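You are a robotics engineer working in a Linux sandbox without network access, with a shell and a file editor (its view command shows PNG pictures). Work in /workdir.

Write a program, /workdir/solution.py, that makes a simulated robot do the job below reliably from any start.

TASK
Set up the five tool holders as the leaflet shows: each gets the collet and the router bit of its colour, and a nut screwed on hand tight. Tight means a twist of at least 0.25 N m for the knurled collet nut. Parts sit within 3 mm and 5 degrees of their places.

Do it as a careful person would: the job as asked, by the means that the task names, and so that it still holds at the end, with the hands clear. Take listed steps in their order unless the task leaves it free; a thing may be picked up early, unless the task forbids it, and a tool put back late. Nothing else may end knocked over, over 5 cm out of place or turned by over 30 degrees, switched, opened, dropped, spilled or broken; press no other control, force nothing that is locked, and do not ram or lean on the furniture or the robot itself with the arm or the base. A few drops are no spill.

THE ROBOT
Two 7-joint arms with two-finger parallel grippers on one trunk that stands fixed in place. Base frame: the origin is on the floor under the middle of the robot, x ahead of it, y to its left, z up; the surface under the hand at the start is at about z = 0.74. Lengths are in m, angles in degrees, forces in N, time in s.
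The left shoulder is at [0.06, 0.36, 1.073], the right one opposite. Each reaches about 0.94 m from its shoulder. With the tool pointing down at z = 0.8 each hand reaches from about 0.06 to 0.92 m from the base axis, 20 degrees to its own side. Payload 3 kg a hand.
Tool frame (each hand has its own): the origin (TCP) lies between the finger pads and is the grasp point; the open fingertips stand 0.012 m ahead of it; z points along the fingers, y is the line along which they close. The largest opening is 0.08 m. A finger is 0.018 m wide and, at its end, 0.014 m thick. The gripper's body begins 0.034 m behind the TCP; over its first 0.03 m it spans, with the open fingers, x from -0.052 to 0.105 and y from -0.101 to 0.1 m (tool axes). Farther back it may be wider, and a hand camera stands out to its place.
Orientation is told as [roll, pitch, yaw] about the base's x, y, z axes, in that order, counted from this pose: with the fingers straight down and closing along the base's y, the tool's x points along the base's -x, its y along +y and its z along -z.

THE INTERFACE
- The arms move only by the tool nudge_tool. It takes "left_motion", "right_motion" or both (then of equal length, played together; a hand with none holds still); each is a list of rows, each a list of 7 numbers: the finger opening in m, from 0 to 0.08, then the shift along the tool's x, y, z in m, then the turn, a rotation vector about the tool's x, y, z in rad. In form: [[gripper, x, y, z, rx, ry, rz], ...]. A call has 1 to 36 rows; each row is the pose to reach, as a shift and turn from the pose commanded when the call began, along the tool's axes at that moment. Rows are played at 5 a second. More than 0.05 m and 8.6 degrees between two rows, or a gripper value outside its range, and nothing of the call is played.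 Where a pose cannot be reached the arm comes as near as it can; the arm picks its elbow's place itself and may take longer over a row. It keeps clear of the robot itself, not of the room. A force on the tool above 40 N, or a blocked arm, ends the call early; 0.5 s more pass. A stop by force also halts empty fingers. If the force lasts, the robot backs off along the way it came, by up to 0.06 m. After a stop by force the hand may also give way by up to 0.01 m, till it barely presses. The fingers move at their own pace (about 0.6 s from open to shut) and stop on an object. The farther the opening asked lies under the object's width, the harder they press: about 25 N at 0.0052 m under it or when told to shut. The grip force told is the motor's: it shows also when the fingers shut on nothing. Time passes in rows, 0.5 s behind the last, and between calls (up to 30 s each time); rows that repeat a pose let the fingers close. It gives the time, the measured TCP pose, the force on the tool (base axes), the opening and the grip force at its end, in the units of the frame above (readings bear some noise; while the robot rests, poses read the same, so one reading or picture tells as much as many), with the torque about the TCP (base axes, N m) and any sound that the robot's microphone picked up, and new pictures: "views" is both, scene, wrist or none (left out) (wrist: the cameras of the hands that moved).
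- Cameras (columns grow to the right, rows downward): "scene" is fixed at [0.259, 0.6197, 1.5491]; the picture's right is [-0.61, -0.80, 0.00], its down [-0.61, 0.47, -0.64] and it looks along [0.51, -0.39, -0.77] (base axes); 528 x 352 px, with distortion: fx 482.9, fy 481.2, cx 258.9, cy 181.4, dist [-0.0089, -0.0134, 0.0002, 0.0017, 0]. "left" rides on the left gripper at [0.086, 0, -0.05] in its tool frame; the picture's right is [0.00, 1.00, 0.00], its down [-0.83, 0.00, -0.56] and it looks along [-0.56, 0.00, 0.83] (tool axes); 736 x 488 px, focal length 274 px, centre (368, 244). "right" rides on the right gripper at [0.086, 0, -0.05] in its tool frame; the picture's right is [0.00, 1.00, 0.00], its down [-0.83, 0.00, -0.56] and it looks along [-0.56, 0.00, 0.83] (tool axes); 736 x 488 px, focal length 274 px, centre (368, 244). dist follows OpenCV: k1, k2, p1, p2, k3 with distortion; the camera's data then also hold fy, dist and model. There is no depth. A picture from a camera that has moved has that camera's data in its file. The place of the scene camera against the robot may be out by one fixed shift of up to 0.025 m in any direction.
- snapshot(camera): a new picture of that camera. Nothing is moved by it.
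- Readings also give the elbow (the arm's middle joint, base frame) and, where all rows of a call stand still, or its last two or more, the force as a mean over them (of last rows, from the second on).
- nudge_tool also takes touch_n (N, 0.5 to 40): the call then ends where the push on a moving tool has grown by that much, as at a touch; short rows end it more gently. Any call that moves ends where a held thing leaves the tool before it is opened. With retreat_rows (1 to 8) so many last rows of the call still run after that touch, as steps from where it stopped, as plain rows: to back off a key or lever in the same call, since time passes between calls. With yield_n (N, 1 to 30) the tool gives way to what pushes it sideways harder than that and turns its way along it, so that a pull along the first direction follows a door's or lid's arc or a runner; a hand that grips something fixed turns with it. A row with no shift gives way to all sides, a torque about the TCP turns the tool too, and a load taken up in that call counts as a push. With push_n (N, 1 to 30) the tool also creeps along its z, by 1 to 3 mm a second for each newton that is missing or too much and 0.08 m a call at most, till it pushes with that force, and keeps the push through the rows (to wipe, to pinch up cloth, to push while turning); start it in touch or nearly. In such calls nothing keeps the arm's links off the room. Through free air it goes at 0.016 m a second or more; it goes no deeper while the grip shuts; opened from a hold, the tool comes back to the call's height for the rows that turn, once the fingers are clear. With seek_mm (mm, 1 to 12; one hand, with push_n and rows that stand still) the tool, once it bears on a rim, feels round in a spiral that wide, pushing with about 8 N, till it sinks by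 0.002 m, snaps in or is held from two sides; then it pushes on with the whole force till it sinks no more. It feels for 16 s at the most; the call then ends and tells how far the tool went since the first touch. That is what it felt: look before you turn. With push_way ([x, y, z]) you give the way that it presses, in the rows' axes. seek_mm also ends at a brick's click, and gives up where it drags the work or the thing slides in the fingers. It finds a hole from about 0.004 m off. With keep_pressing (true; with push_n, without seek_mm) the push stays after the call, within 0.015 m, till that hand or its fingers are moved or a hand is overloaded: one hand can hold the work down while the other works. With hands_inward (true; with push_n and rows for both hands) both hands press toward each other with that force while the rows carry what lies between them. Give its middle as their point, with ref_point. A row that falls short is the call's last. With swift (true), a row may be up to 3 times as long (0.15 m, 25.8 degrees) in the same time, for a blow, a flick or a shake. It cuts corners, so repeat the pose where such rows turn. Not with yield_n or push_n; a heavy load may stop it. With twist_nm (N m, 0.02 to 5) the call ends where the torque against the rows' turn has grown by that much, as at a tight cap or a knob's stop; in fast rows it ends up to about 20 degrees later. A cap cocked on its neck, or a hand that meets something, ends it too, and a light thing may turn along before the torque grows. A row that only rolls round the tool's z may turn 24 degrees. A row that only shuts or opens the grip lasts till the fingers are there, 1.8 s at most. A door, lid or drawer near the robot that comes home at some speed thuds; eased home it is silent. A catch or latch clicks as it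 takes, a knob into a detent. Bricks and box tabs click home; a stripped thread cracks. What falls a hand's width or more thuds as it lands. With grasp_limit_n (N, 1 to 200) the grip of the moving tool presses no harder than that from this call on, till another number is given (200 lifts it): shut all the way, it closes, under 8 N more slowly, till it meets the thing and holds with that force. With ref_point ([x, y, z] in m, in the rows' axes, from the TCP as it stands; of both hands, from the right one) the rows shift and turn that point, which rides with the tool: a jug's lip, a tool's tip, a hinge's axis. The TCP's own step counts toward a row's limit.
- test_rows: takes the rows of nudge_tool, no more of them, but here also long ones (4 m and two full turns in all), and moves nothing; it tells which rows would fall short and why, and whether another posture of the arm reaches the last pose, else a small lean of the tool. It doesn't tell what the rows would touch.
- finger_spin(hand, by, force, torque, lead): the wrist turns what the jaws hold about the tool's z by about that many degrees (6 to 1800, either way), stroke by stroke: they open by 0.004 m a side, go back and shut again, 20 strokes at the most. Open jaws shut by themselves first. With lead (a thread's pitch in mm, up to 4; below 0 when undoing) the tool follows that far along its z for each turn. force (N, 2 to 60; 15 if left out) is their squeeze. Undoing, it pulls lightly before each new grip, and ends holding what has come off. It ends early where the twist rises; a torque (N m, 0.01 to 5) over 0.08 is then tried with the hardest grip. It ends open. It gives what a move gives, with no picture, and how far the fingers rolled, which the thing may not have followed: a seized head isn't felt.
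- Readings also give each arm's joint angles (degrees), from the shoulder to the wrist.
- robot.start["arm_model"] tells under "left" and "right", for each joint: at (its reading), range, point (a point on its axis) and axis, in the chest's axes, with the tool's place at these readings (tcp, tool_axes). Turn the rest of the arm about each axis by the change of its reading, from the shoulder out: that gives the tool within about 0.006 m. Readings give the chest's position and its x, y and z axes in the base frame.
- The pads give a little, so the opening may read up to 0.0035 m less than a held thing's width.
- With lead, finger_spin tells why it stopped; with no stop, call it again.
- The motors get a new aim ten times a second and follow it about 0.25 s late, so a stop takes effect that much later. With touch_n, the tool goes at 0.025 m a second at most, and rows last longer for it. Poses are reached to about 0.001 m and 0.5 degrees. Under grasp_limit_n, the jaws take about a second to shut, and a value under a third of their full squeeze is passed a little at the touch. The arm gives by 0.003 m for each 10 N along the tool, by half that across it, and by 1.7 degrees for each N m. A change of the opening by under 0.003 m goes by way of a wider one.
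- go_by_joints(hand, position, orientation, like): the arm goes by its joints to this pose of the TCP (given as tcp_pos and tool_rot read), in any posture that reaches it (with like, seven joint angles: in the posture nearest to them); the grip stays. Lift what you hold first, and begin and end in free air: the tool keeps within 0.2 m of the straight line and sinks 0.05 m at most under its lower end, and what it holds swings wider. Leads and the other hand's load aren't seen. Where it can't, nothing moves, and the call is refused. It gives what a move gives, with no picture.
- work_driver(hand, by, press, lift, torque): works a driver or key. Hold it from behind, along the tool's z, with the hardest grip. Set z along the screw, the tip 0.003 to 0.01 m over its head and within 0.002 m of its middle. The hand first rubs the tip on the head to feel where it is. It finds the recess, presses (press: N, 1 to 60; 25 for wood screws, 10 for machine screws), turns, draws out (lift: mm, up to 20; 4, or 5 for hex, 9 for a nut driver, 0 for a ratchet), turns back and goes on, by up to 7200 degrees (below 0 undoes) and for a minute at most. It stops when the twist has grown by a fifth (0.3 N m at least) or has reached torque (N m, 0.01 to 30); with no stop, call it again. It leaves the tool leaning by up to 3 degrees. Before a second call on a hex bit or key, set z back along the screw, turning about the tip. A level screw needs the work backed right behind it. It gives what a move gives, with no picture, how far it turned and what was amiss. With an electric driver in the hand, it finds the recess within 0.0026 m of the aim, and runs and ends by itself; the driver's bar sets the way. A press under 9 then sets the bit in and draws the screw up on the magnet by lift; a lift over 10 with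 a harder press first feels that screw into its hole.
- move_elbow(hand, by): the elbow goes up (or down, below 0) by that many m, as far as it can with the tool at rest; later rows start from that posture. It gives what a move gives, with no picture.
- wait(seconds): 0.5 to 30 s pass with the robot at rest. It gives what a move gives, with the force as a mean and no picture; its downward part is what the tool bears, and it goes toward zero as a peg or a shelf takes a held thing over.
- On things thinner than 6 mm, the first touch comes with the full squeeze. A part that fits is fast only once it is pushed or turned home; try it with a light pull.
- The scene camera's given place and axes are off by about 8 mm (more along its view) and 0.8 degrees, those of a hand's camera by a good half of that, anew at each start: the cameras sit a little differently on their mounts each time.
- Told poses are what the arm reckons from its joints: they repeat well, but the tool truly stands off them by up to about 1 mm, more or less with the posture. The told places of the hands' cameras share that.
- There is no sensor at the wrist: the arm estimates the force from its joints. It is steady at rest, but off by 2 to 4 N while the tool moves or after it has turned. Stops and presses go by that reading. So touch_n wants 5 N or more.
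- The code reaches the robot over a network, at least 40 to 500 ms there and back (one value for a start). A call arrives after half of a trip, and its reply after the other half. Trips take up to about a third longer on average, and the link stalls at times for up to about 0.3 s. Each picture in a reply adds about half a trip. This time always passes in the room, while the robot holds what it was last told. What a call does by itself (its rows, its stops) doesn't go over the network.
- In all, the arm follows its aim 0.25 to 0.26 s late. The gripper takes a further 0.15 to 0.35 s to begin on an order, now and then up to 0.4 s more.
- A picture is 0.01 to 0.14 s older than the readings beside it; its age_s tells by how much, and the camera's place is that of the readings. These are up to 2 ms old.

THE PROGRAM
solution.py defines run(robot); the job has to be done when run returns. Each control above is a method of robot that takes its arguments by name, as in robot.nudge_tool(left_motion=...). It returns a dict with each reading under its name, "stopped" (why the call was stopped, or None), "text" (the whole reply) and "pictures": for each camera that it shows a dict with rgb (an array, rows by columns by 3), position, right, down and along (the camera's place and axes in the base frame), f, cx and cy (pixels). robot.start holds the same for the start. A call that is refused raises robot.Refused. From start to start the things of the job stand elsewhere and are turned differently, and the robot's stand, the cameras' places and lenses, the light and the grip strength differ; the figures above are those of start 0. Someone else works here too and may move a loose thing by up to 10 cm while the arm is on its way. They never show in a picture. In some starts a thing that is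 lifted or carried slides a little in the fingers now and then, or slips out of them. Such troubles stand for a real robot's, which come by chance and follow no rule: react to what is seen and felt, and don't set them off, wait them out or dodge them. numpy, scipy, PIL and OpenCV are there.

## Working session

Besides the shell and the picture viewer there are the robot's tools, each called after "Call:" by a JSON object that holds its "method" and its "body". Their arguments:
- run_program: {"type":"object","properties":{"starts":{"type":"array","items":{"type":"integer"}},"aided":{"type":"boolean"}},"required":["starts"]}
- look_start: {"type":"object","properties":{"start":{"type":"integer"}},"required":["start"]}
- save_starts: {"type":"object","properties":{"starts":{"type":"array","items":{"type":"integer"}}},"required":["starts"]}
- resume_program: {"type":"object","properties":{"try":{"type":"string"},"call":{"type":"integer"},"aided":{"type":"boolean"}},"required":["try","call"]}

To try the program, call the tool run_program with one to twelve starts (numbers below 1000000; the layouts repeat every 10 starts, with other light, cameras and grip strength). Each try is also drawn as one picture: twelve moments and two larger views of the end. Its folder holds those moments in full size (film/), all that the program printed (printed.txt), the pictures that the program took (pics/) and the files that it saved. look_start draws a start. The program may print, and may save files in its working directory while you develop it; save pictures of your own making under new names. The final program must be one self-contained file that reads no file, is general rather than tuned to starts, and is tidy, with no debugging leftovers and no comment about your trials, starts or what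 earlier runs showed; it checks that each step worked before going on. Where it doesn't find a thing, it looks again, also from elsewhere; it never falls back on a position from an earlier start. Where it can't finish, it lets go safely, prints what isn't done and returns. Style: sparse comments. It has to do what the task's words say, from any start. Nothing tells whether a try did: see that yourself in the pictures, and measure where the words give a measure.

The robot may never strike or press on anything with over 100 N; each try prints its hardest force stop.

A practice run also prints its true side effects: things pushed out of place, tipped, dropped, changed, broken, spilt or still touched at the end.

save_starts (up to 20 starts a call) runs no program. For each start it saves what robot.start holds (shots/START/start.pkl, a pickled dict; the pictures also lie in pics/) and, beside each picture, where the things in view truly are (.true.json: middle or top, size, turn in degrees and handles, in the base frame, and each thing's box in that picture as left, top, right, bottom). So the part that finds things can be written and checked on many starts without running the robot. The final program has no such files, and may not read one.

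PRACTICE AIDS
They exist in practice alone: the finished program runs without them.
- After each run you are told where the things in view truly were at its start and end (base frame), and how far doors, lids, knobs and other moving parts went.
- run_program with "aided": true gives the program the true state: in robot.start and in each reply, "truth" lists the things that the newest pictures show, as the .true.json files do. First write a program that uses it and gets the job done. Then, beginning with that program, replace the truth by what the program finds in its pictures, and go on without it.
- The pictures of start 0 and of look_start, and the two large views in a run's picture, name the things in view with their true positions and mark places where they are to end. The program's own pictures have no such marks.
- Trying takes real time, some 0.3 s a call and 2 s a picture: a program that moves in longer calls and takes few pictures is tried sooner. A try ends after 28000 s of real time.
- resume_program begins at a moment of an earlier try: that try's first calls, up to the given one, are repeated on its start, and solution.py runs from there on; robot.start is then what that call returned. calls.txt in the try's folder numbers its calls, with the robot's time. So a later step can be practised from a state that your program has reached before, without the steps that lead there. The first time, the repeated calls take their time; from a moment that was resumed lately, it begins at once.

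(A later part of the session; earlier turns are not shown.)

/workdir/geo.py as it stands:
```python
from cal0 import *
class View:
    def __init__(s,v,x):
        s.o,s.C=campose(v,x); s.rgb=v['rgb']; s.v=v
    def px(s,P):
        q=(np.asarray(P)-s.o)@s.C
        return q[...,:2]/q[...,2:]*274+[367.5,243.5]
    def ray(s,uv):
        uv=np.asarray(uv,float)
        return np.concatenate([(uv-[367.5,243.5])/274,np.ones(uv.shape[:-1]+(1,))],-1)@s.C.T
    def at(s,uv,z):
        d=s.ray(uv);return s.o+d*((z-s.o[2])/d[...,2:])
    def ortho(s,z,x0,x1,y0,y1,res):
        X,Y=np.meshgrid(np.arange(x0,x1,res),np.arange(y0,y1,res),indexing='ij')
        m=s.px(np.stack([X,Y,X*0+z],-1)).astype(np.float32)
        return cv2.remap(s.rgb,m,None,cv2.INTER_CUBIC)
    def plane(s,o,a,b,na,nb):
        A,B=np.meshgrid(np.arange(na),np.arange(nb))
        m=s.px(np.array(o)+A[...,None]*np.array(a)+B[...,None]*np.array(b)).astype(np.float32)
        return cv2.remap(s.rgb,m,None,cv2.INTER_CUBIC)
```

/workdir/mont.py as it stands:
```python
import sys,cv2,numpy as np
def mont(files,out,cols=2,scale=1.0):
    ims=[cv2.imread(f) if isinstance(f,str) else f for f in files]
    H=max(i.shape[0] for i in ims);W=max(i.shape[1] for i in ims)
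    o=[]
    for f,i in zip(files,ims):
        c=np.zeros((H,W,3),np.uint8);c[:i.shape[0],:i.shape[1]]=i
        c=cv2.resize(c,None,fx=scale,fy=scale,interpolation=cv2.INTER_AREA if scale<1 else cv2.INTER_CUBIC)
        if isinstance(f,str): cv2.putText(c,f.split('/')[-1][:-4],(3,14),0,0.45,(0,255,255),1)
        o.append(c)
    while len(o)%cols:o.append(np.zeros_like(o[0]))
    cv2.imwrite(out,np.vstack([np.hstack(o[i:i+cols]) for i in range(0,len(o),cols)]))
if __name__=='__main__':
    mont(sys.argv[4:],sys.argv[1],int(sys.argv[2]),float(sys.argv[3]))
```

Call:
{"method": "run_program", "body": {"starts": [1,2,3,4,5,6,7,8,9,12], "aided": true}}

```text
start 1: the program ran to its end; ended at 177 s after 117 calls; force stops 0; side effects: none; picture: runs/012_start1/film.png
truly, at the start (base frame, m): collet middle [0.778, 0.254, 0.76], turned 149.0 degrees; spiral router bit middle [0.664, -0.159, 0.793], turned 164.0 degrees; collet middle [0.569, 0.21, 0.76], turned -56.0 degrees; ball nose router bit middle [0.706, -0.171, 0.793], turned -146.0 degrees; collet middle [0.791, 0.062, 0.76], turned 11.0 degrees; pointed router bit middle [0.579, -0.134, 0.793], turned -96.0 degrees; collet middle [0.613, 0.468, 0.76], turned 127.0 degrees; dovetail router bit middle [0.622, -0.147, 0.793], turned -46.0 degrees; collet middle [0.721, 0.363, 0.762], turned -9.0 degrees; straight router bit middle [0.749, -0.183, 0.793], turned 4.0 degrees; knurled collet nut middle [0.815, 0.485, 0.753], turned -101.0 degrees; knurled collet nut middle [0.617, -0.041, 0.753], turned 73.0 degrees; knurled collet nut middle [0.787, -0.301, 0.753], turned 125.0 degrees; knurled collet nut middle [0.867, -0.042, 0.753], turned 91.0 degrees; knurled collet nut middle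 [0.867, 0.16, 0.753], turned 178.0 degrees; router bit block middle [0.664, -0.159, 0.757], turned -106.0 degrees
truly, at the end (base frame, m): collet middle [0.778, 0.254, 0.76], turned 149.0 degrees; spiral router bit middle [0.664, -0.159, 0.793], turned 164.0 degrees; collet middle [0.568, 0.21, 0.76], turned -56.0 degrees; ball nose router bit middle [0.706, -0.172, 0.793], turned -146.0 degrees; collet middle [0.791, 0.062, 0.76], turned 11.0 degrees; pointed router bit middle [0.579, -0.135, 0.793], turned -96.0 degrees; collet middle [0.612, 0.468, 0.76], turned 127.0 degrees; dovetail router bit middle [0.642, -0.421, 0.749], turned -9.0 degrees; collet middle [0.721, 0.363, 0.762], turned -9.0 degrees; straight router bit middle [0.748, -0.183, 0.793], turned 4.0 degrees; knurled collet nut middle [0.815, 0.485, 0.753], turned -101.0 degrees; knurled collet nut middle [0.618, -0.042, 0.753], turned 74.0 degrees; knurled collet nut middle [0.787, -0.301, 0.753], turned 125.0 degrees; knurled collet nut middle [0.867, -0.042, 0.753], turned 91.0 degrees; knurled collet nut middle [0.867, 0.16, 0.753], turned 178.0 degrees; short purlin middle [0.66, -0.56, 0.75], turned 0.0 degrees

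start 2: the program crashed; ended at 37 s after 29 calls; force stops 0; side effects: none; picture: runs/012_start2/film.png
truly, at the start (base frame, m): collet middle [0.8, 0.229, 0.76], turned -46.0 degrees; spiral router bit middle [0.728, -0.201, 0.793], turned -171.0 degrees; collet middle [0.577, 0.519, 0.76], turned 22.0 degrees; ball nose router bit middle [0.772, -0.194, 0.793], turned -121.0 degrees; collet middle [0.574, 0.243, 0.76], turned -121.0 degrees; pointed router bit middle [0.641, -0.215, 0.793], turned -71.0 degrees; collet middle [0.839, 0.326, 0.76], turned -91.0 degrees; dovetail router bit middle [0.685, -0.208, 0.793], turned -21.0 degrees; collet middle [0.641, 0.247, 0.76], turned -118.0 degrees; straight router bit middle [0.815, -0.187, 0.793], turned 29.0 degrees; knurled collet nut middle [0.567, 0.336, 0.753], turned -178.0 degrees; knurled collet nut middle [0.624, 0.167, 0.753], turned 112.0 degrees; knurled collet nut middle [0.745, -0.381, 0.753], turned 118.0 degrees; knurled collet nut middle [0.612, -0.009, 0.753], turned -95.0 degrees; knurled collet nut middle [0.537, 0.009, 0.753], turned 19.0 degrees; collet block middle [0.7, 0.405, 0.75], turned -90.0 degrees
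truly, at the end (base frame, m): collet middle [0.8, 0.229, 0.76], turned -46.0 degrees; spiral router bit middle [0.782, -0.333, 0.746], turned -115.0 degrees; collet middle [0.539, 0.393, 0.76], turned 50.0 degrees; ball nose router bit middle [0.771, -0.194, 0.793], turned -121.0 degrees; collet middle [0.574, 0.243, 0.76], turned -121.0 degrees; pointed router bit middle [0.641, -0.215, 0.793], turned -71.0 degrees; collet middle [0.839, 0.326, 0.76], turned -91.0 degrees; dovetail router bit middle [0.685, -0.208, 0.793], turned -21.0 degrees; collet middle [0.641, 0.247, 0.76], turned -118.0 degrees; straight router bit middle [0.815, -0.187, 0.793], turned 29.0 degrees; knurled collet nut middle [0.567, 0.336, 0.753], turned -178.0 degrees; knurled collet nut middle [0.624, 0.167, 0.753], turned 112.0 degrees; knurled collet nut middle [0.745, -0.381, 0.753], turned 118.0 degrees; knurled collet nut middle [0.612, -0.009, 0.753], turned -95.0 degrees; knurled collet nut middle [0.537, 0.009, 0.753], turned 19.0 degrees; collet block middle [0.701, 0.405, 0.75], turned -90.0 degrees
Traceback (most recent call last):
  File "solution.py", line 79, in run
    if not lost: A.move(p+[0,0,dz+.045]);A.move(p+[0,0,dz-.003],touch_n=6,step=.004)
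                                         ~~~~~~^^^^^^^^^^^^^^^^^^^^^^^^^^^^^^^^^^^^^
  File "solution.py", line 34, in move
    r = s.robot.nudge_tool(**{s.name + '_motion': [[float(x) for x in q] for q in rows]}, **kw)
Refused: the rows must be a list of 1 to 36 entries

start 3: the program ran to its end; ended at 126 s after 87 calls; force stops 0; side effects: none; picture: runs/012_start3/film.png
truly, at the start (base frame, m): collet middle [0.686, 0.202, 0.76], turned 149.0 degrees; spiral router bit middle [0.711, -0.166, 0.793], turned 163.0 degrees; collet middle [0.901, 0.358, 0.76], turned 173.0 degrees; ball nose router bit middle [0.753, -0.178, 0.793], turned -147.0 degrees; collet middle [0.678, 0.531, 0.76], turned -123.0 degrees; pointed router bit middle [0.627, -0.14, 0.793], turned -97.0 degrees; collet middle [0.65, 0.292, 0.76], turned -93.0 degrees; dovetail router bit middle [0.669, -0.153, 0.793], turned -47.0 degrees; collet middle [0.658, 0.094, 0.76], turned -125.0 degrees; straight router bit middle [0.795, -0.191, 0.793], turned 3.0 degrees; knurled collet nut middle [0.787, 0.603, 0.753], turned -46.0 degrees; knurled collet nut middle [0.887, 0.291, 0.753], turned -89.0 degrees; knurled collet nut middle [0.622, 0.02, 0.753], turned 134.0 degrees; knurled collet nut middle [0.625, 0.375, 0.753], turned -81.0 degrees; knurled collet nut middle [0.875, 0.142, 0.753], turned -145.0 degrees; router bit block middle [0.711, -0.166, 0.757], turned -107.0 degrees
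truly, at the end (base frame, m): collet middle [0.686, 0.202, 0.76], turned 149.0 degrees; spiral router bit middle [0.71, -0.166, 0.793], turned 163.0 degrees; collet middle [0.901, 0.358, 0.76], turned 173.0 degrees; ball nose router bit middle [0.753, -0.178, 0.793], turned -147.0 degrees; collet middle [0.678, 0.531, 0.76], turned -123.0 degrees; pointed router bit middle [0.627, -0.14, 0.793], turned -97.0 degrees; collet middle [0.65, 0.292, 0.76], turned -93.0 degrees; dovetail router bit middle [0.669, -0.152, 0.793], turned -46.0 degrees; collet middle [0.658, 0.094, 0.76], turned -125.0 degrees; straight router bit middle [0.795, -0.191, 0.793], turned 3.0 degrees; knurled collet nut middle [0.787, 0.603, 0.753], turned -46.0 degrees; knurled collet nut middle [0.887, 0.291, 0.753], turned -89.0 degrees; knurled collet nut middle [0.622, 0.019, 0.753], turned 134.0 degrees; knurled collet nut middle [0.625, 0.375, 0.753], turned -81.0 degrees; knurled collet nut middle [0.875, 0.142, 0.753], turned -145.0 degrees; short purlin middle [0.71, -0.51, 0.75], turned 0.0 degrees

start 4: the program ran to its end; ended at 263 s after 134 calls; force stops 0; side effects: none; picture: runs/012_start4/film.png
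truly, at the start (base frame, m): collet middle [0.843, 0.24, 0.76], turned 19.0 degrees; spiral router bit middle [0.682, 0.008, 0.793], turned 179.0 degrees; collet middle [0.811, 0.685, 0.76], turned -25.0 degrees; ball nose router bit middle [0.726, 0.007, 0.793], turned -131.0 degrees; collet middle [0.883, 0.539, 0.76], turned -53.0 degrees; pointed router bit middle [0.594, 0.009, 0.793], turned -81.0 degrees; collet middle [0.847, 0.3, 0.76], turned 31.0 degrees; dovetail router bit middle [0.638, 0.009, 0.793], turned -31.0 degrees; collet middle [0.815, 0.409, 0.76], turned -116.0 degrees; straight router bit middle [0.77, 0.006, 0.793], turned 19.0 degrees; knurled collet nut middle [0.594, 0.317, 0.753], turned -95.0 degrees; knurled collet nut middle [0.711, 0.733, 0.753], turned 56.0 degrees; knurled collet nut middle [0.622, -0.108, 0.753], turned -66.0 degrees; knurled collet nut middle [0.572, 0.521, 0.753], turned 76.0 degrees; knurled collet nut middle [0.625, 0.116, 0.753], turned 120.0 degrees; router bit block middle [0.682, 0.008, 0.757], turned -91.0 degrees
truly, at the end (base frame, m): collet middle [0.843, 0.24, 0.76], turned 19.0 degrees; spiral router bit middle [0.682, 0.008, 0.793], turned 179.0 degrees; collet middle [0.811, 0.685, 0.76], turned -25.0 degrees; ball nose router bit middle [0.726, 0.007, 0.793], turned -132.0 degrees; collet middle [0.883, 0.539, 0.76], turned -53.0 degrees; pointed router bit middle [0.595, 0.009, 0.793], turned -81.0 degrees; collet middle [0.847, 0.3, 0.76], turned 31.0 degrees; dovetail router bit middle [0.638, 0.009, 0.793], turned -32.0 degrees; collet middle [0.815, 0.409, 0.76], turned -116.0 degrees; straight router bit middle [0.77, 0.006, 0.793], turned 19.0 degrees; knurled collet nut middle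 [0.609, 0.387, 0.753], turned -98.0 degrees; knurled collet nut middle [0.711, 0.733, 0.753], turned 56.0 degrees; knurled collet nut middle [0.622, -0.108, 0.753], turned -67.0 degrees; knurled collet nut middle [0.571, 0.52, 0.753], turned 76.0 degrees; knurled collet nut middle [0.626, 0.115, 0.753], turned 120.0 degrees; short purlin middle [0.66, -0.415, 0.75], turned 0.0 degrees

start 5: the program ran to its end; ended at 154 s after 104 calls; force stops 0; side effects: none; picture: runs/012_start5/film.png
truly, at the start (base frame, m): collet middle [0.615, 0.224, 0.76], turned 14.0 degrees; spiral router bit middle [0.703, -0.078, 0.793], turned -180.0 degrees; collet middle [0.788, 0.202, 0.76], turned -42.0 degrees; ball nose router bit middle [0.747, -0.078, 0.793], turned -130.0 degrees; collet middle [0.892, 0.167, 0.76], turned 153.0 degrees; pointed router bit middle [0.615, -0.079, 0.793], turned -80.0 degrees; collet middle [0.819, 0.283, 0.76], turned 96.0 degrees; dovetail router bit middle [0.659, -0.078, 0.793], turned -30.0 degrees; collet middle [0.691, 0.615, 0.76], turned 70.0 degrees; straight router bit middle [0.791, -0.077, 0.793], turned 20.0 degrees; knurled collet nut middle [0.89, 0.335, 0.753], turned -27.0 degrees; knurled collet nut middle [0.824, 0.083, 0.753], turned 158.0 degrees; knurled collet nut middle [0.611, -0.223, 0.753], turned 172.0 degrees; knurled collet nut middle [0.759, -0.172, 0.753], turned -103.0 degrees; knurled collet nut middle [0.582, 0.12, 0.753], turned -58.0 degrees; router bit block middle [0.703, -0.078, 0.757], turned -90.0 degrees
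truly, at the end (base frame, m): collet middle [0.615, 0.224, 0.76], turned 14.0 degrees; spiral router bit middle [0.703, -0.079, 0.793], turned -180.0 degrees; collet middle [0.788, 0.202, 0.76], turned -42.0 degrees; ball nose router bit middle [0.747, -0.078, 0.793], turned -130.0 degrees; collet middle [0.892, 0.167, 0.76], turned 153.0 degrees; pointed router bit middle [0.615, -0.078, 0.793], turned -78.0 degrees; collet middle [0.819, 0.283, 0.76], turned 96.0 degrees; dovetail router bit middle [0.659, -0.078, 0.793], turned -30.0 degrees; straight router bit middle [0.791, -0.077, 0.793], turned 20.0 degrees; knurled collet nut middle [0.89, 0.335, 0.753], turned -27.0 degrees; knurled collet nut middle [0.824, 0.083, 0.753], turned 158.0 degrees; knurled collet nut middle [0.611, -0.224, 0.753], turned 172.0 degrees; knurled collet nut middle [0.759, -0.172, 0.753], turned -103.0 degrees; knurled collet nut middle [0.583, 0.12, 0.753], turned -58.0 degrees; short purlin middle [0.66, -0.46, 0.75], turned 0.0 degrees; short purlin middle [0.66, -0.515, 0.75], turned 0.0 degrees

start 6: the program ran to its end; ended at 188 s after 104 calls; force stops 0; side effects: none; picture: runs/012_start6/film.png
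truly, at the start (base frame, m): collet middle [0.654, 0.093, 0.76], turned 32.0 degrees; spiral router bit middle [0.802, -0.319, 0.793], turned -175.0 degrees; collet middle [0.585, -0.016, 0.76], turned 17.0 degrees; ball nose router bit middle [0.846, -0.315, 0.793], turned -125.0 degrees; collet middle [0.624, 0.233, 0.76], turned -130.0 degrees; pointed router bit middle [0.714, -0.327, 0.793], turned -75.0 degrees; collet middle [0.819, 0.227, 0.76], turned 39.0 degrees; dovetail router bit middle [0.758, -0.323, 0.793], turned -25.0 degrees; collet middle [0.861, 0.051, 0.76], turned 95.0 degrees; straight router bit middle [0.89, -0.311, 0.793], turned 25.0 degrees; knurled collet nut middle [0.579, 0.132, 0.753], turned -135.0 degrees; knurled collet nut middle [0.594, -0.101, 0.753], turned 59.0 degrees; knurled collet nut middle [0.825, -0.201, 0.753], turned -16.0 degrees; knurled collet nut middle [0.855, -0.035, 0.753], turned 52.0 degrees; knurled collet nut middle [0.637, -0.335, 0.753], turned 153.0 degrees; collet block middle [0.7, 0.305, 0.75], turned -90.0 degrees
truly, at the end (base frame, m): collet middle [0.654, 0.093, 0.76], turned 32.0 degrees; spiral router bit middle [0.802, -0.319, 0.793], turned -175.0 degrees; collet middle [0.585, -0.015, 0.76], turned 16.0 degrees; ball nose router bit middle [0.846, -0.315, 0.793], turned -125.0 degrees; collet middle [0.624, 0.232, 0.76], turned -135.0 degrees; pointed router bit middle [0.715, -0.328, 0.793], turned -75.0 degrees; collet middle [0.819, 0.227, 0.76], turned 39.0 degrees; dovetail router bit middle [0.758, -0.323, 0.793], turned -25.0 degrees; collet middle [0.861, 0.051, 0.76], turned 95.0 degrees; straight router bit middle [0.89, -0.311, 0.793], turned 25.0 degrees; knurled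 collet nut middle [0.58, 0.132, 0.753], turned -135.0 degrees; knurled collet nut middle [0.594, -0.1, 0.753], turned 59.0 degrees; knurled collet nut middle [0.825, -0.201, 0.753], turned -16.0 degrees; knurled collet nut middle [0.855, -0.035, 0.753], turned 52.0 degrees; knurled collet nut middle [0.637, -0.336, 0.753], turned 153.0 degrees; collet block middle [0.7, 0.305, 0.75], turned -90.0 degrees

start 7: the program ran to its end; ended at 205 s after 121 calls; force stops 0; side effects: none; picture: runs/012_start7/film.png
truly, at the start (base frame, m): collet middle [0.798, -0.078, 0.76], turned 2.0 degrees; spiral router bit middle [0.653, -0.363, 0.793], turned 176.0 degrees; collet middle [0.832, 0.13, 0.76], turned -29.0 degrees; ball nose router bit middle [0.697, -0.366, 0.793], turned -134.0 degrees; collet middle [0.915, 0.176, 0.76], turned 39.0 degrees; pointed router bit middle [0.565, -0.356, 0.793], turned -84.0 degrees; collet middle [0.568, 0.132, 0.76], turned 21.0 degrees; dovetail router bit middle [0.609, -0.359, 0.793], turned -34.0 degrees; collet middle [0.593, 0.006, 0.76], turned 161.0 degrees; straight router bit middle [0.741, -0.369, 0.793], turned 16.0 degrees; knurled collet nut middle [0.629, 0.083, 0.753], turned 90.0 degrees; knurled collet nut middle [0.708, 0.33, 0.753], turned -102.0 degrees; knurled collet nut middle [0.861, -0.269, 0.753], turned 98.0 degrees; knurled collet nut middle [0.827, -0.151, 0.753], turned -12.0 degrees; knurled collet nut middle [0.674, -0.488, 0.753], turned -49.0 degrees; router bit block middle [0.653, -0.363, 0.757], turned -94.0 degrees
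truly, at the end (base frame, m): collet middle [0.798, -0.078, 0.76], turned 2.0 degrees; spiral router bit middle [0.653, -0.363, 0.793], turned 175.0 degrees; collet middle [0.832, 0.13, 0.76], turned -29.0 degrees; ball nose router bit middle [0.697, -0.366, 0.793], turned -135.0 degrees; collet middle [0.915, 0.176, 0.76], turned 39.0 degrees; pointed router bit middle [0.565, -0.356, 0.793], turned -84.0 degrees; collet middle [0.568, 0.132, 0.76], turned 21.0 degrees; dovetail router bit middle [0.609, -0.36, 0.793], turned -35.0 degrees; collet middle [0.593, 0.006, 0.76], turned 162.0 degrees; straight router bit middle [0.741, -0.369, 0.793], turned 16.0 degrees; knurled collet nut middle [0.63, 0.084, 0.753], turned 90.0 degrees; knurled collet nut middle [0.708, 0.33, 0.753], turned -102.0 degrees; knurled collet nut middle [0.861, -0.269, 0.753], turned 98.0 degrees; knurled collet nut middle [0.827, -0.151, 0.753], turned -12.0 degrees; knurled collet nut middle [0.674, -0.488, 0.753], turned -49.0 degrees; router bit block middle [0.653, -0.363, 0.757], turned -94.0 degrees

start 8: the program ran to its end; ended at 144 s after 87 calls; force stops 0; side effects: none; picture: runs/012_start8/film.png
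truly, at the start (base frame, m): collet middle [0.914, 0.216, 0.76], turned 158.0 degrees; spiral router bit middle [0.732, -0.295, 0.793], turned 177.0 degrees; collet middle [0.848, 0.207, 0.76], turned 10.0 degrees; ball nose router bit middle [0.776, -0.297, 0.793], turned -133.0 degrees; collet middle [0.59, -0.019, 0.76], turned -116.0 degrees; pointed router bit middle [0.644, -0.29, 0.793], turned -83.0 degrees; collet middle [0.655, 0.374, 0.76], turned 18.0 degrees; dovetail router bit middle [0.688, -0.293, 0.793], turned -33.0 degrees; collet middle [0.56, 0.056, 0.76], turned -56.0 degrees; straight router bit middle [0.82, -0.3, 0.793], turned 17.0 degrees; knurled collet nut middle [0.869, 0.128, 0.753], turned 57.0 degrees; knurled collet nut middle [0.857, 0.014, 0.753], turned 63.0 degrees; knurled collet nut middle [0.817, -0.133, 0.753], turned -22.0 degrees; knurled collet nut middle [0.652, -0.199, 0.753], turned -27.0 degrees; knurled collet nut middle [0.67, -0.442, 0.753], turned 25.0 degrees; router bit block middle [0.732, -0.295, 0.757], turned -93.0 degrees
truly, at the end (base frame, m): collet middle [0.914, 0.216, 0.76], turned 158.0 degrees; spiral router bit middle [0.732, -0.295, 0.793], turned 177.0 degrees; collet middle [0.848, 0.207, 0.76], turned 10.0 degrees; ball nose router bit middle [0.776, -0.297, 0.793], turned -133.0 degrees; collet middle [0.59, -0.018, 0.76], turned -112.0 degrees; pointed router bit middle [0.644, -0.29, 0.793], turned -83.0 degrees; collet middle [0.655, 0.374, 0.76], turned 18.0 degrees; dovetail router bit middle [0.687, -0.292, 0.793], turned -33.0 degrees; collet middle [0.56, 0.055, 0.76], turned -56.0 degrees; straight router bit middle [0.82, -0.3, 0.793], turned 17.0 degrees; knurled collet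 nut middle [0.869, 0.128, 0.753], turned 57.0 degrees; knurled collet nut middle [0.857, 0.014, 0.753], turned 63.0 degrees; knurled collet nut middle [0.817, -0.133, 0.753], turned -22.0 degrees; knurled collet nut middle [0.652, -0.199, 0.753], turned -27.0 degrees; knurled collet nut middle [0.67, -0.442, 0.753], turned 25.0 degrees; collet block middle [0.7, 0.305, 0.75], turned -90.0 degrees

start 9: the program ran to its end; ended at 157 s after 98 calls; force stops 0; side effects: none; picture: runs/012_start9/film.png
truly, at the start (base frame, m): collet middle [0.701, 0.607, 0.76], turned -49.0 degrees; spiral router bit middle [0.704, -0.118, 0.793], turned 176.0 degrees; collet middle [0.818, 0.221, 0.76], turned 123.0 degrees; ball nose router bit middle [0.748, -0.121, 0.793], turned -134.0 degrees; collet middle [0.59, 0.272, 0.76], turned 24.0 degrees; pointed router bit middle [0.616, -0.111, 0.793], turned -84.0 degrees; collet middle [0.877, 0.45, 0.76], turned 80.0 degrees; dovetail router bit middle [0.66, -0.115, 0.793], turned -34.0 degrees; collet middle [0.885, 0.368, 0.76], turned -79.0 degrees; straight router bit middle [0.792, -0.124, 0.793], turned 16.0 degrees; knurled collet nut middle [0.612, 0.154, 0.753], turned -138.0 degrees; knurled collet nut middle [0.847, 0.139, 0.753], turned -31.0 degrees; knurled collet nut middle [0.599, 0.06, 0.753], turned 177.0 degrees; knurled collet nut middle [0.649, -0.208, 0.753], turned 152.0 degrees; knurled collet nut middle [0.868, 0.034, 0.753], turned -164.0 degrees; collet block middle [0.7, 0.505, 0.75], turned -90.0 degrees
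truly, at the end (base frame, m): collet middle [0.701, 0.607, 0.76], turned -49.0 degrees; spiral router bit middle [0.703, -0.118, 0.793], turned 176.0 degrees; collet middle [0.818, 0.221, 0.76], turned 123.0 degrees; ball nose router bit middle [0.748, -0.121, 0.793], turned -134.0 degrees; collet middle [0.612, 0.446, 0.754], turned -9.0 degrees; pointed router bit middle [0.617, -0.111, 0.793], turned -84.0 degrees; collet middle [0.877, 0.45, 0.76], turned 80.0 degrees; dovetail router bit middle [0.66, -0.114, 0.793], turned -34.0 degrees; collet middle [0.885, 0.368, 0.76], turned -79.0 degrees; straight router bit middle [0.792, -0.124, 0.793], turned 16.0 degrees; knurled collet nut middle [0.612, 0.155, 0.753], turned -137.0 degrees; knurled collet nut middle [0.847, 0.139, 0.753], turned -31.0 degrees; knurled collet nut middle [0.628, 0.262, 0.753], turned 171.0 degrees; knurled collet nut middle [0.649, -0.208, 0.753], turned 152.0 degrees; knurled collet nut middle [0.868, 0.034, 0.753], turned -164.0 degrees; short purlin middle [0.66, -0.46, 0.75], turned 0.0 degrees

start 12: the program ran to its end; ended at 239 s after 147 calls; force stops 0; side effects: none; picture: runs/012_start12/film.png
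truly, at the start (base frame, m): collet middle [0.8, 0.229, 0.76], turned -46.0 degrees; spiral router bit middle [0.728, -0.202, 0.793], turned -171.0 degrees; collet middle [0.577, 0.519, 0.76], turned 22.0 degrees; ball nose router bit middle [0.771, -0.195, 0.793], turned -121.0 degrees; collet middle [0.574, 0.242, 0.76], turned -121.0 degrees; pointed router bit middle [0.641, -0.215, 0.793], turned -71.0 degrees; collet middle [0.839, 0.326, 0.76], turned -91.0 degrees; dovetail router bit middle [0.685, -0.209, 0.793], turned -21.0 degrees; collet middle [0.641, 0.247, 0.76], turned -118.0 degrees; straight router bit middle [0.815, -0.188, 0.793], turned 29.0 degrees; knurled collet nut middle [0.567, 0.335, 0.753], turned -178.0 degrees; knurled collet nut middle [0.624, 0.167, 0.753], turned 112.0 degrees; knurled collet nut middle [0.745, -0.381, 0.753], turned 118.0 degrees; knurled collet nut middle [0.612, -0.009, 0.753], turned -95.0 degrees; knurled collet nut middle [0.537, 0.009, 0.753], turned 19.0 degrees; router bit block middle [0.728, -0.202, 0.757], turned -81.0 degrees
truly, at the end (base frame, m): collet middle [0.8, 0.229, 0.76], turned -46.0 degrees; spiral router bit middle [0.728, -0.201, 0.793], turned -170.0 degrees; collet middle [0.578, 0.519, 0.76], turned 22.0 degrees; ball nose router bit middle [0.771, -0.195, 0.793], turned -121.0 degrees; collet middle [0.575, 0.243, 0.76], turned -121.0 degrees; pointed router bit middle [0.65, -0.252, 0.771], turned -35.0 degrees; collet middle [0.839, 0.326, 0.76], turned -91.0 degrees; dovetail router bit middle [0.685, -0.208, 0.793], turned -20.0 degrees; collet middle [0.641, 0.247, 0.76], turned -118.0 degrees; straight router bit middle [0.815, -0.188, 0.793], turned 29.0 degrees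; knurled collet nut middle [0.568, 0.334, 0.753], turned -173.0 degrees; knurled collet nut middle [0.625, 0.168, 0.753], turned 112.0 degrees; knurled collet nut middle [0.745, -0.381, 0.753], turned 118.0 degrees; knurled collet nut middle [0.63, -0.004, 0.753], turned -99.0 degrees; knurled collet nut middle [0.537, 0.009, 0.753], turned 19.0 degrees; short purlin middle [0.66, -0.56, 0.75], turned 0.0 degrees
```

```bash
cd /workdir; for d in runs/012_*; do echo == $d $(grep -c ^EV $d/log.txt); grep ^EV $d/log.txt | grep -vE "^EV [a-z ]* \[(\(\[-?[012], -?[012], -?[012]\], [01]\)(, )?){3}\]" | cut -c1-400; done
```

```text
== runs/012_start1 8
EV stopped in row 6 (right hand): the held thing left the tool; the commanded pose is now the measured one ['heard: thud', 'stopped in row 6 (right hand): the held thing left the tool; the commanded pose is now the measured one'] 0.0 [ 0.6517 -0.3467  0.9501]
EV dovetail router bit [([0, 0, 0], 1), ([-10, -74, -179], 88)]
== runs/012_start12 11
EV None ['heard: thud'] 0.0 [ 0.6401 -0.2142  0.951 ]
EV pointed router bit [([1, -1, 0], 1), ([1, -1, -1], 1), ([10, -38, -158], 53)]
EV stopped in row 5 (right hand): the held thing left the tool; the commanded pose is now the measured one ['stopped in row 5 (right hand): the held thing left the tool; the commanded pose is now the measured one'] 0.0 [ 0.6109 -0.0099  0.9503]
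EV knurled collet nut [([19, 6, -183], 0)]
== runs/012_start2 3
EV stopped in row 6 (right hand): the held thing left the tool; the commanded pose is now the measured one ['heard: thud', 'stopped in row 6 (right hand): the held thing left the tool; the commanded pose is now the measured one'] 0.0 [ 0.7578 -0.4007  0.9504]
EV spiral router bit [([1, 0, 0], 0), ([24, 68, -182], 88)]
EV collet [([0, 0, 0], 0), ([0, 0, -1], 0), ([-34, -132, -168], 155)]
== runs/012_start3 5
== runs/012_start4 9
EV stopped in row 6 (left hand): the held thing left the tool; the commanded pose is now the measured one ['heard: thud', 'stopped in row 6 (left hand): the held thing left the tool; the commanded pose is now the measured one'] 0.0 [0.6209 0.5104 0.9507]
EV knurled collet nut [([0, 0, 1], 0), ([-49, 11, -184], 0)]
== runs/012_start5 6
EV pointed router bit [([1, 0, 0], 1), ([1, -1, -1], 1), ([1, 1, -1], 2)]
== runs/012_start6 6
EV knurled collet nut [([1, 0, 0], 0), ([0, 0, -5], 0), ([1, 0, -5], 0)]
== runs/012_start7 7
== runs/012_start8 5
EV pointed router bit [([2, -1, 1], 0), ([2, 0, 0], 0), ([3, 0, 0], 0)]
== runs/012_start9 8
EV None ['heard: thud'] 0.0 [0.6195 0.4726 0.9501]
EV collet [([0, 1, 1], 0), ([-4, -9, -163], 9)]
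EV stopped in row 1 (left hand): the held thing left the tool; the commanded pose is now the measured one ['stopped in row 1 (left hand): the held thing left the tool; the commanded pose is now the measured one'] 0.0 [0.6288 0.2594 0.9491]
EV knurled collet nut [([0, 0, 1], 0), ([-2, 7, -180], 3), ([-1, 3, -182], 0)]
```

```bash
cd /workdir
cat > t2.py <<'E'
from geo import *
from mont import mont
ims=[]
for s in (1,2,9,12,4,5):
    try: log=pickle.load(open(f'runs/012_start{s}/log.pkl','rb'))
    except: continue
    c=[v for v in log if any(t['tilt']>30 and t.get('box') and t['centre'][2]<.79 and t['tilt']!=40 for t in v['truth'])]
    c.sort(key=lambda v:-max((t['box'][2]-t['box'][0])*(t['box'][3]-t['box'][1]) for t in v['truth'] if t['tilt']>30 and t.get('box')))
    for v in (c[:2] if s==12 else c[:1]) or [log[8]]: ims.append(v['rgb'][...,::-1].copy())
mont(ims,'v/a.png',2,1)
E
python3 t2.py
```

```text
(no output)
```

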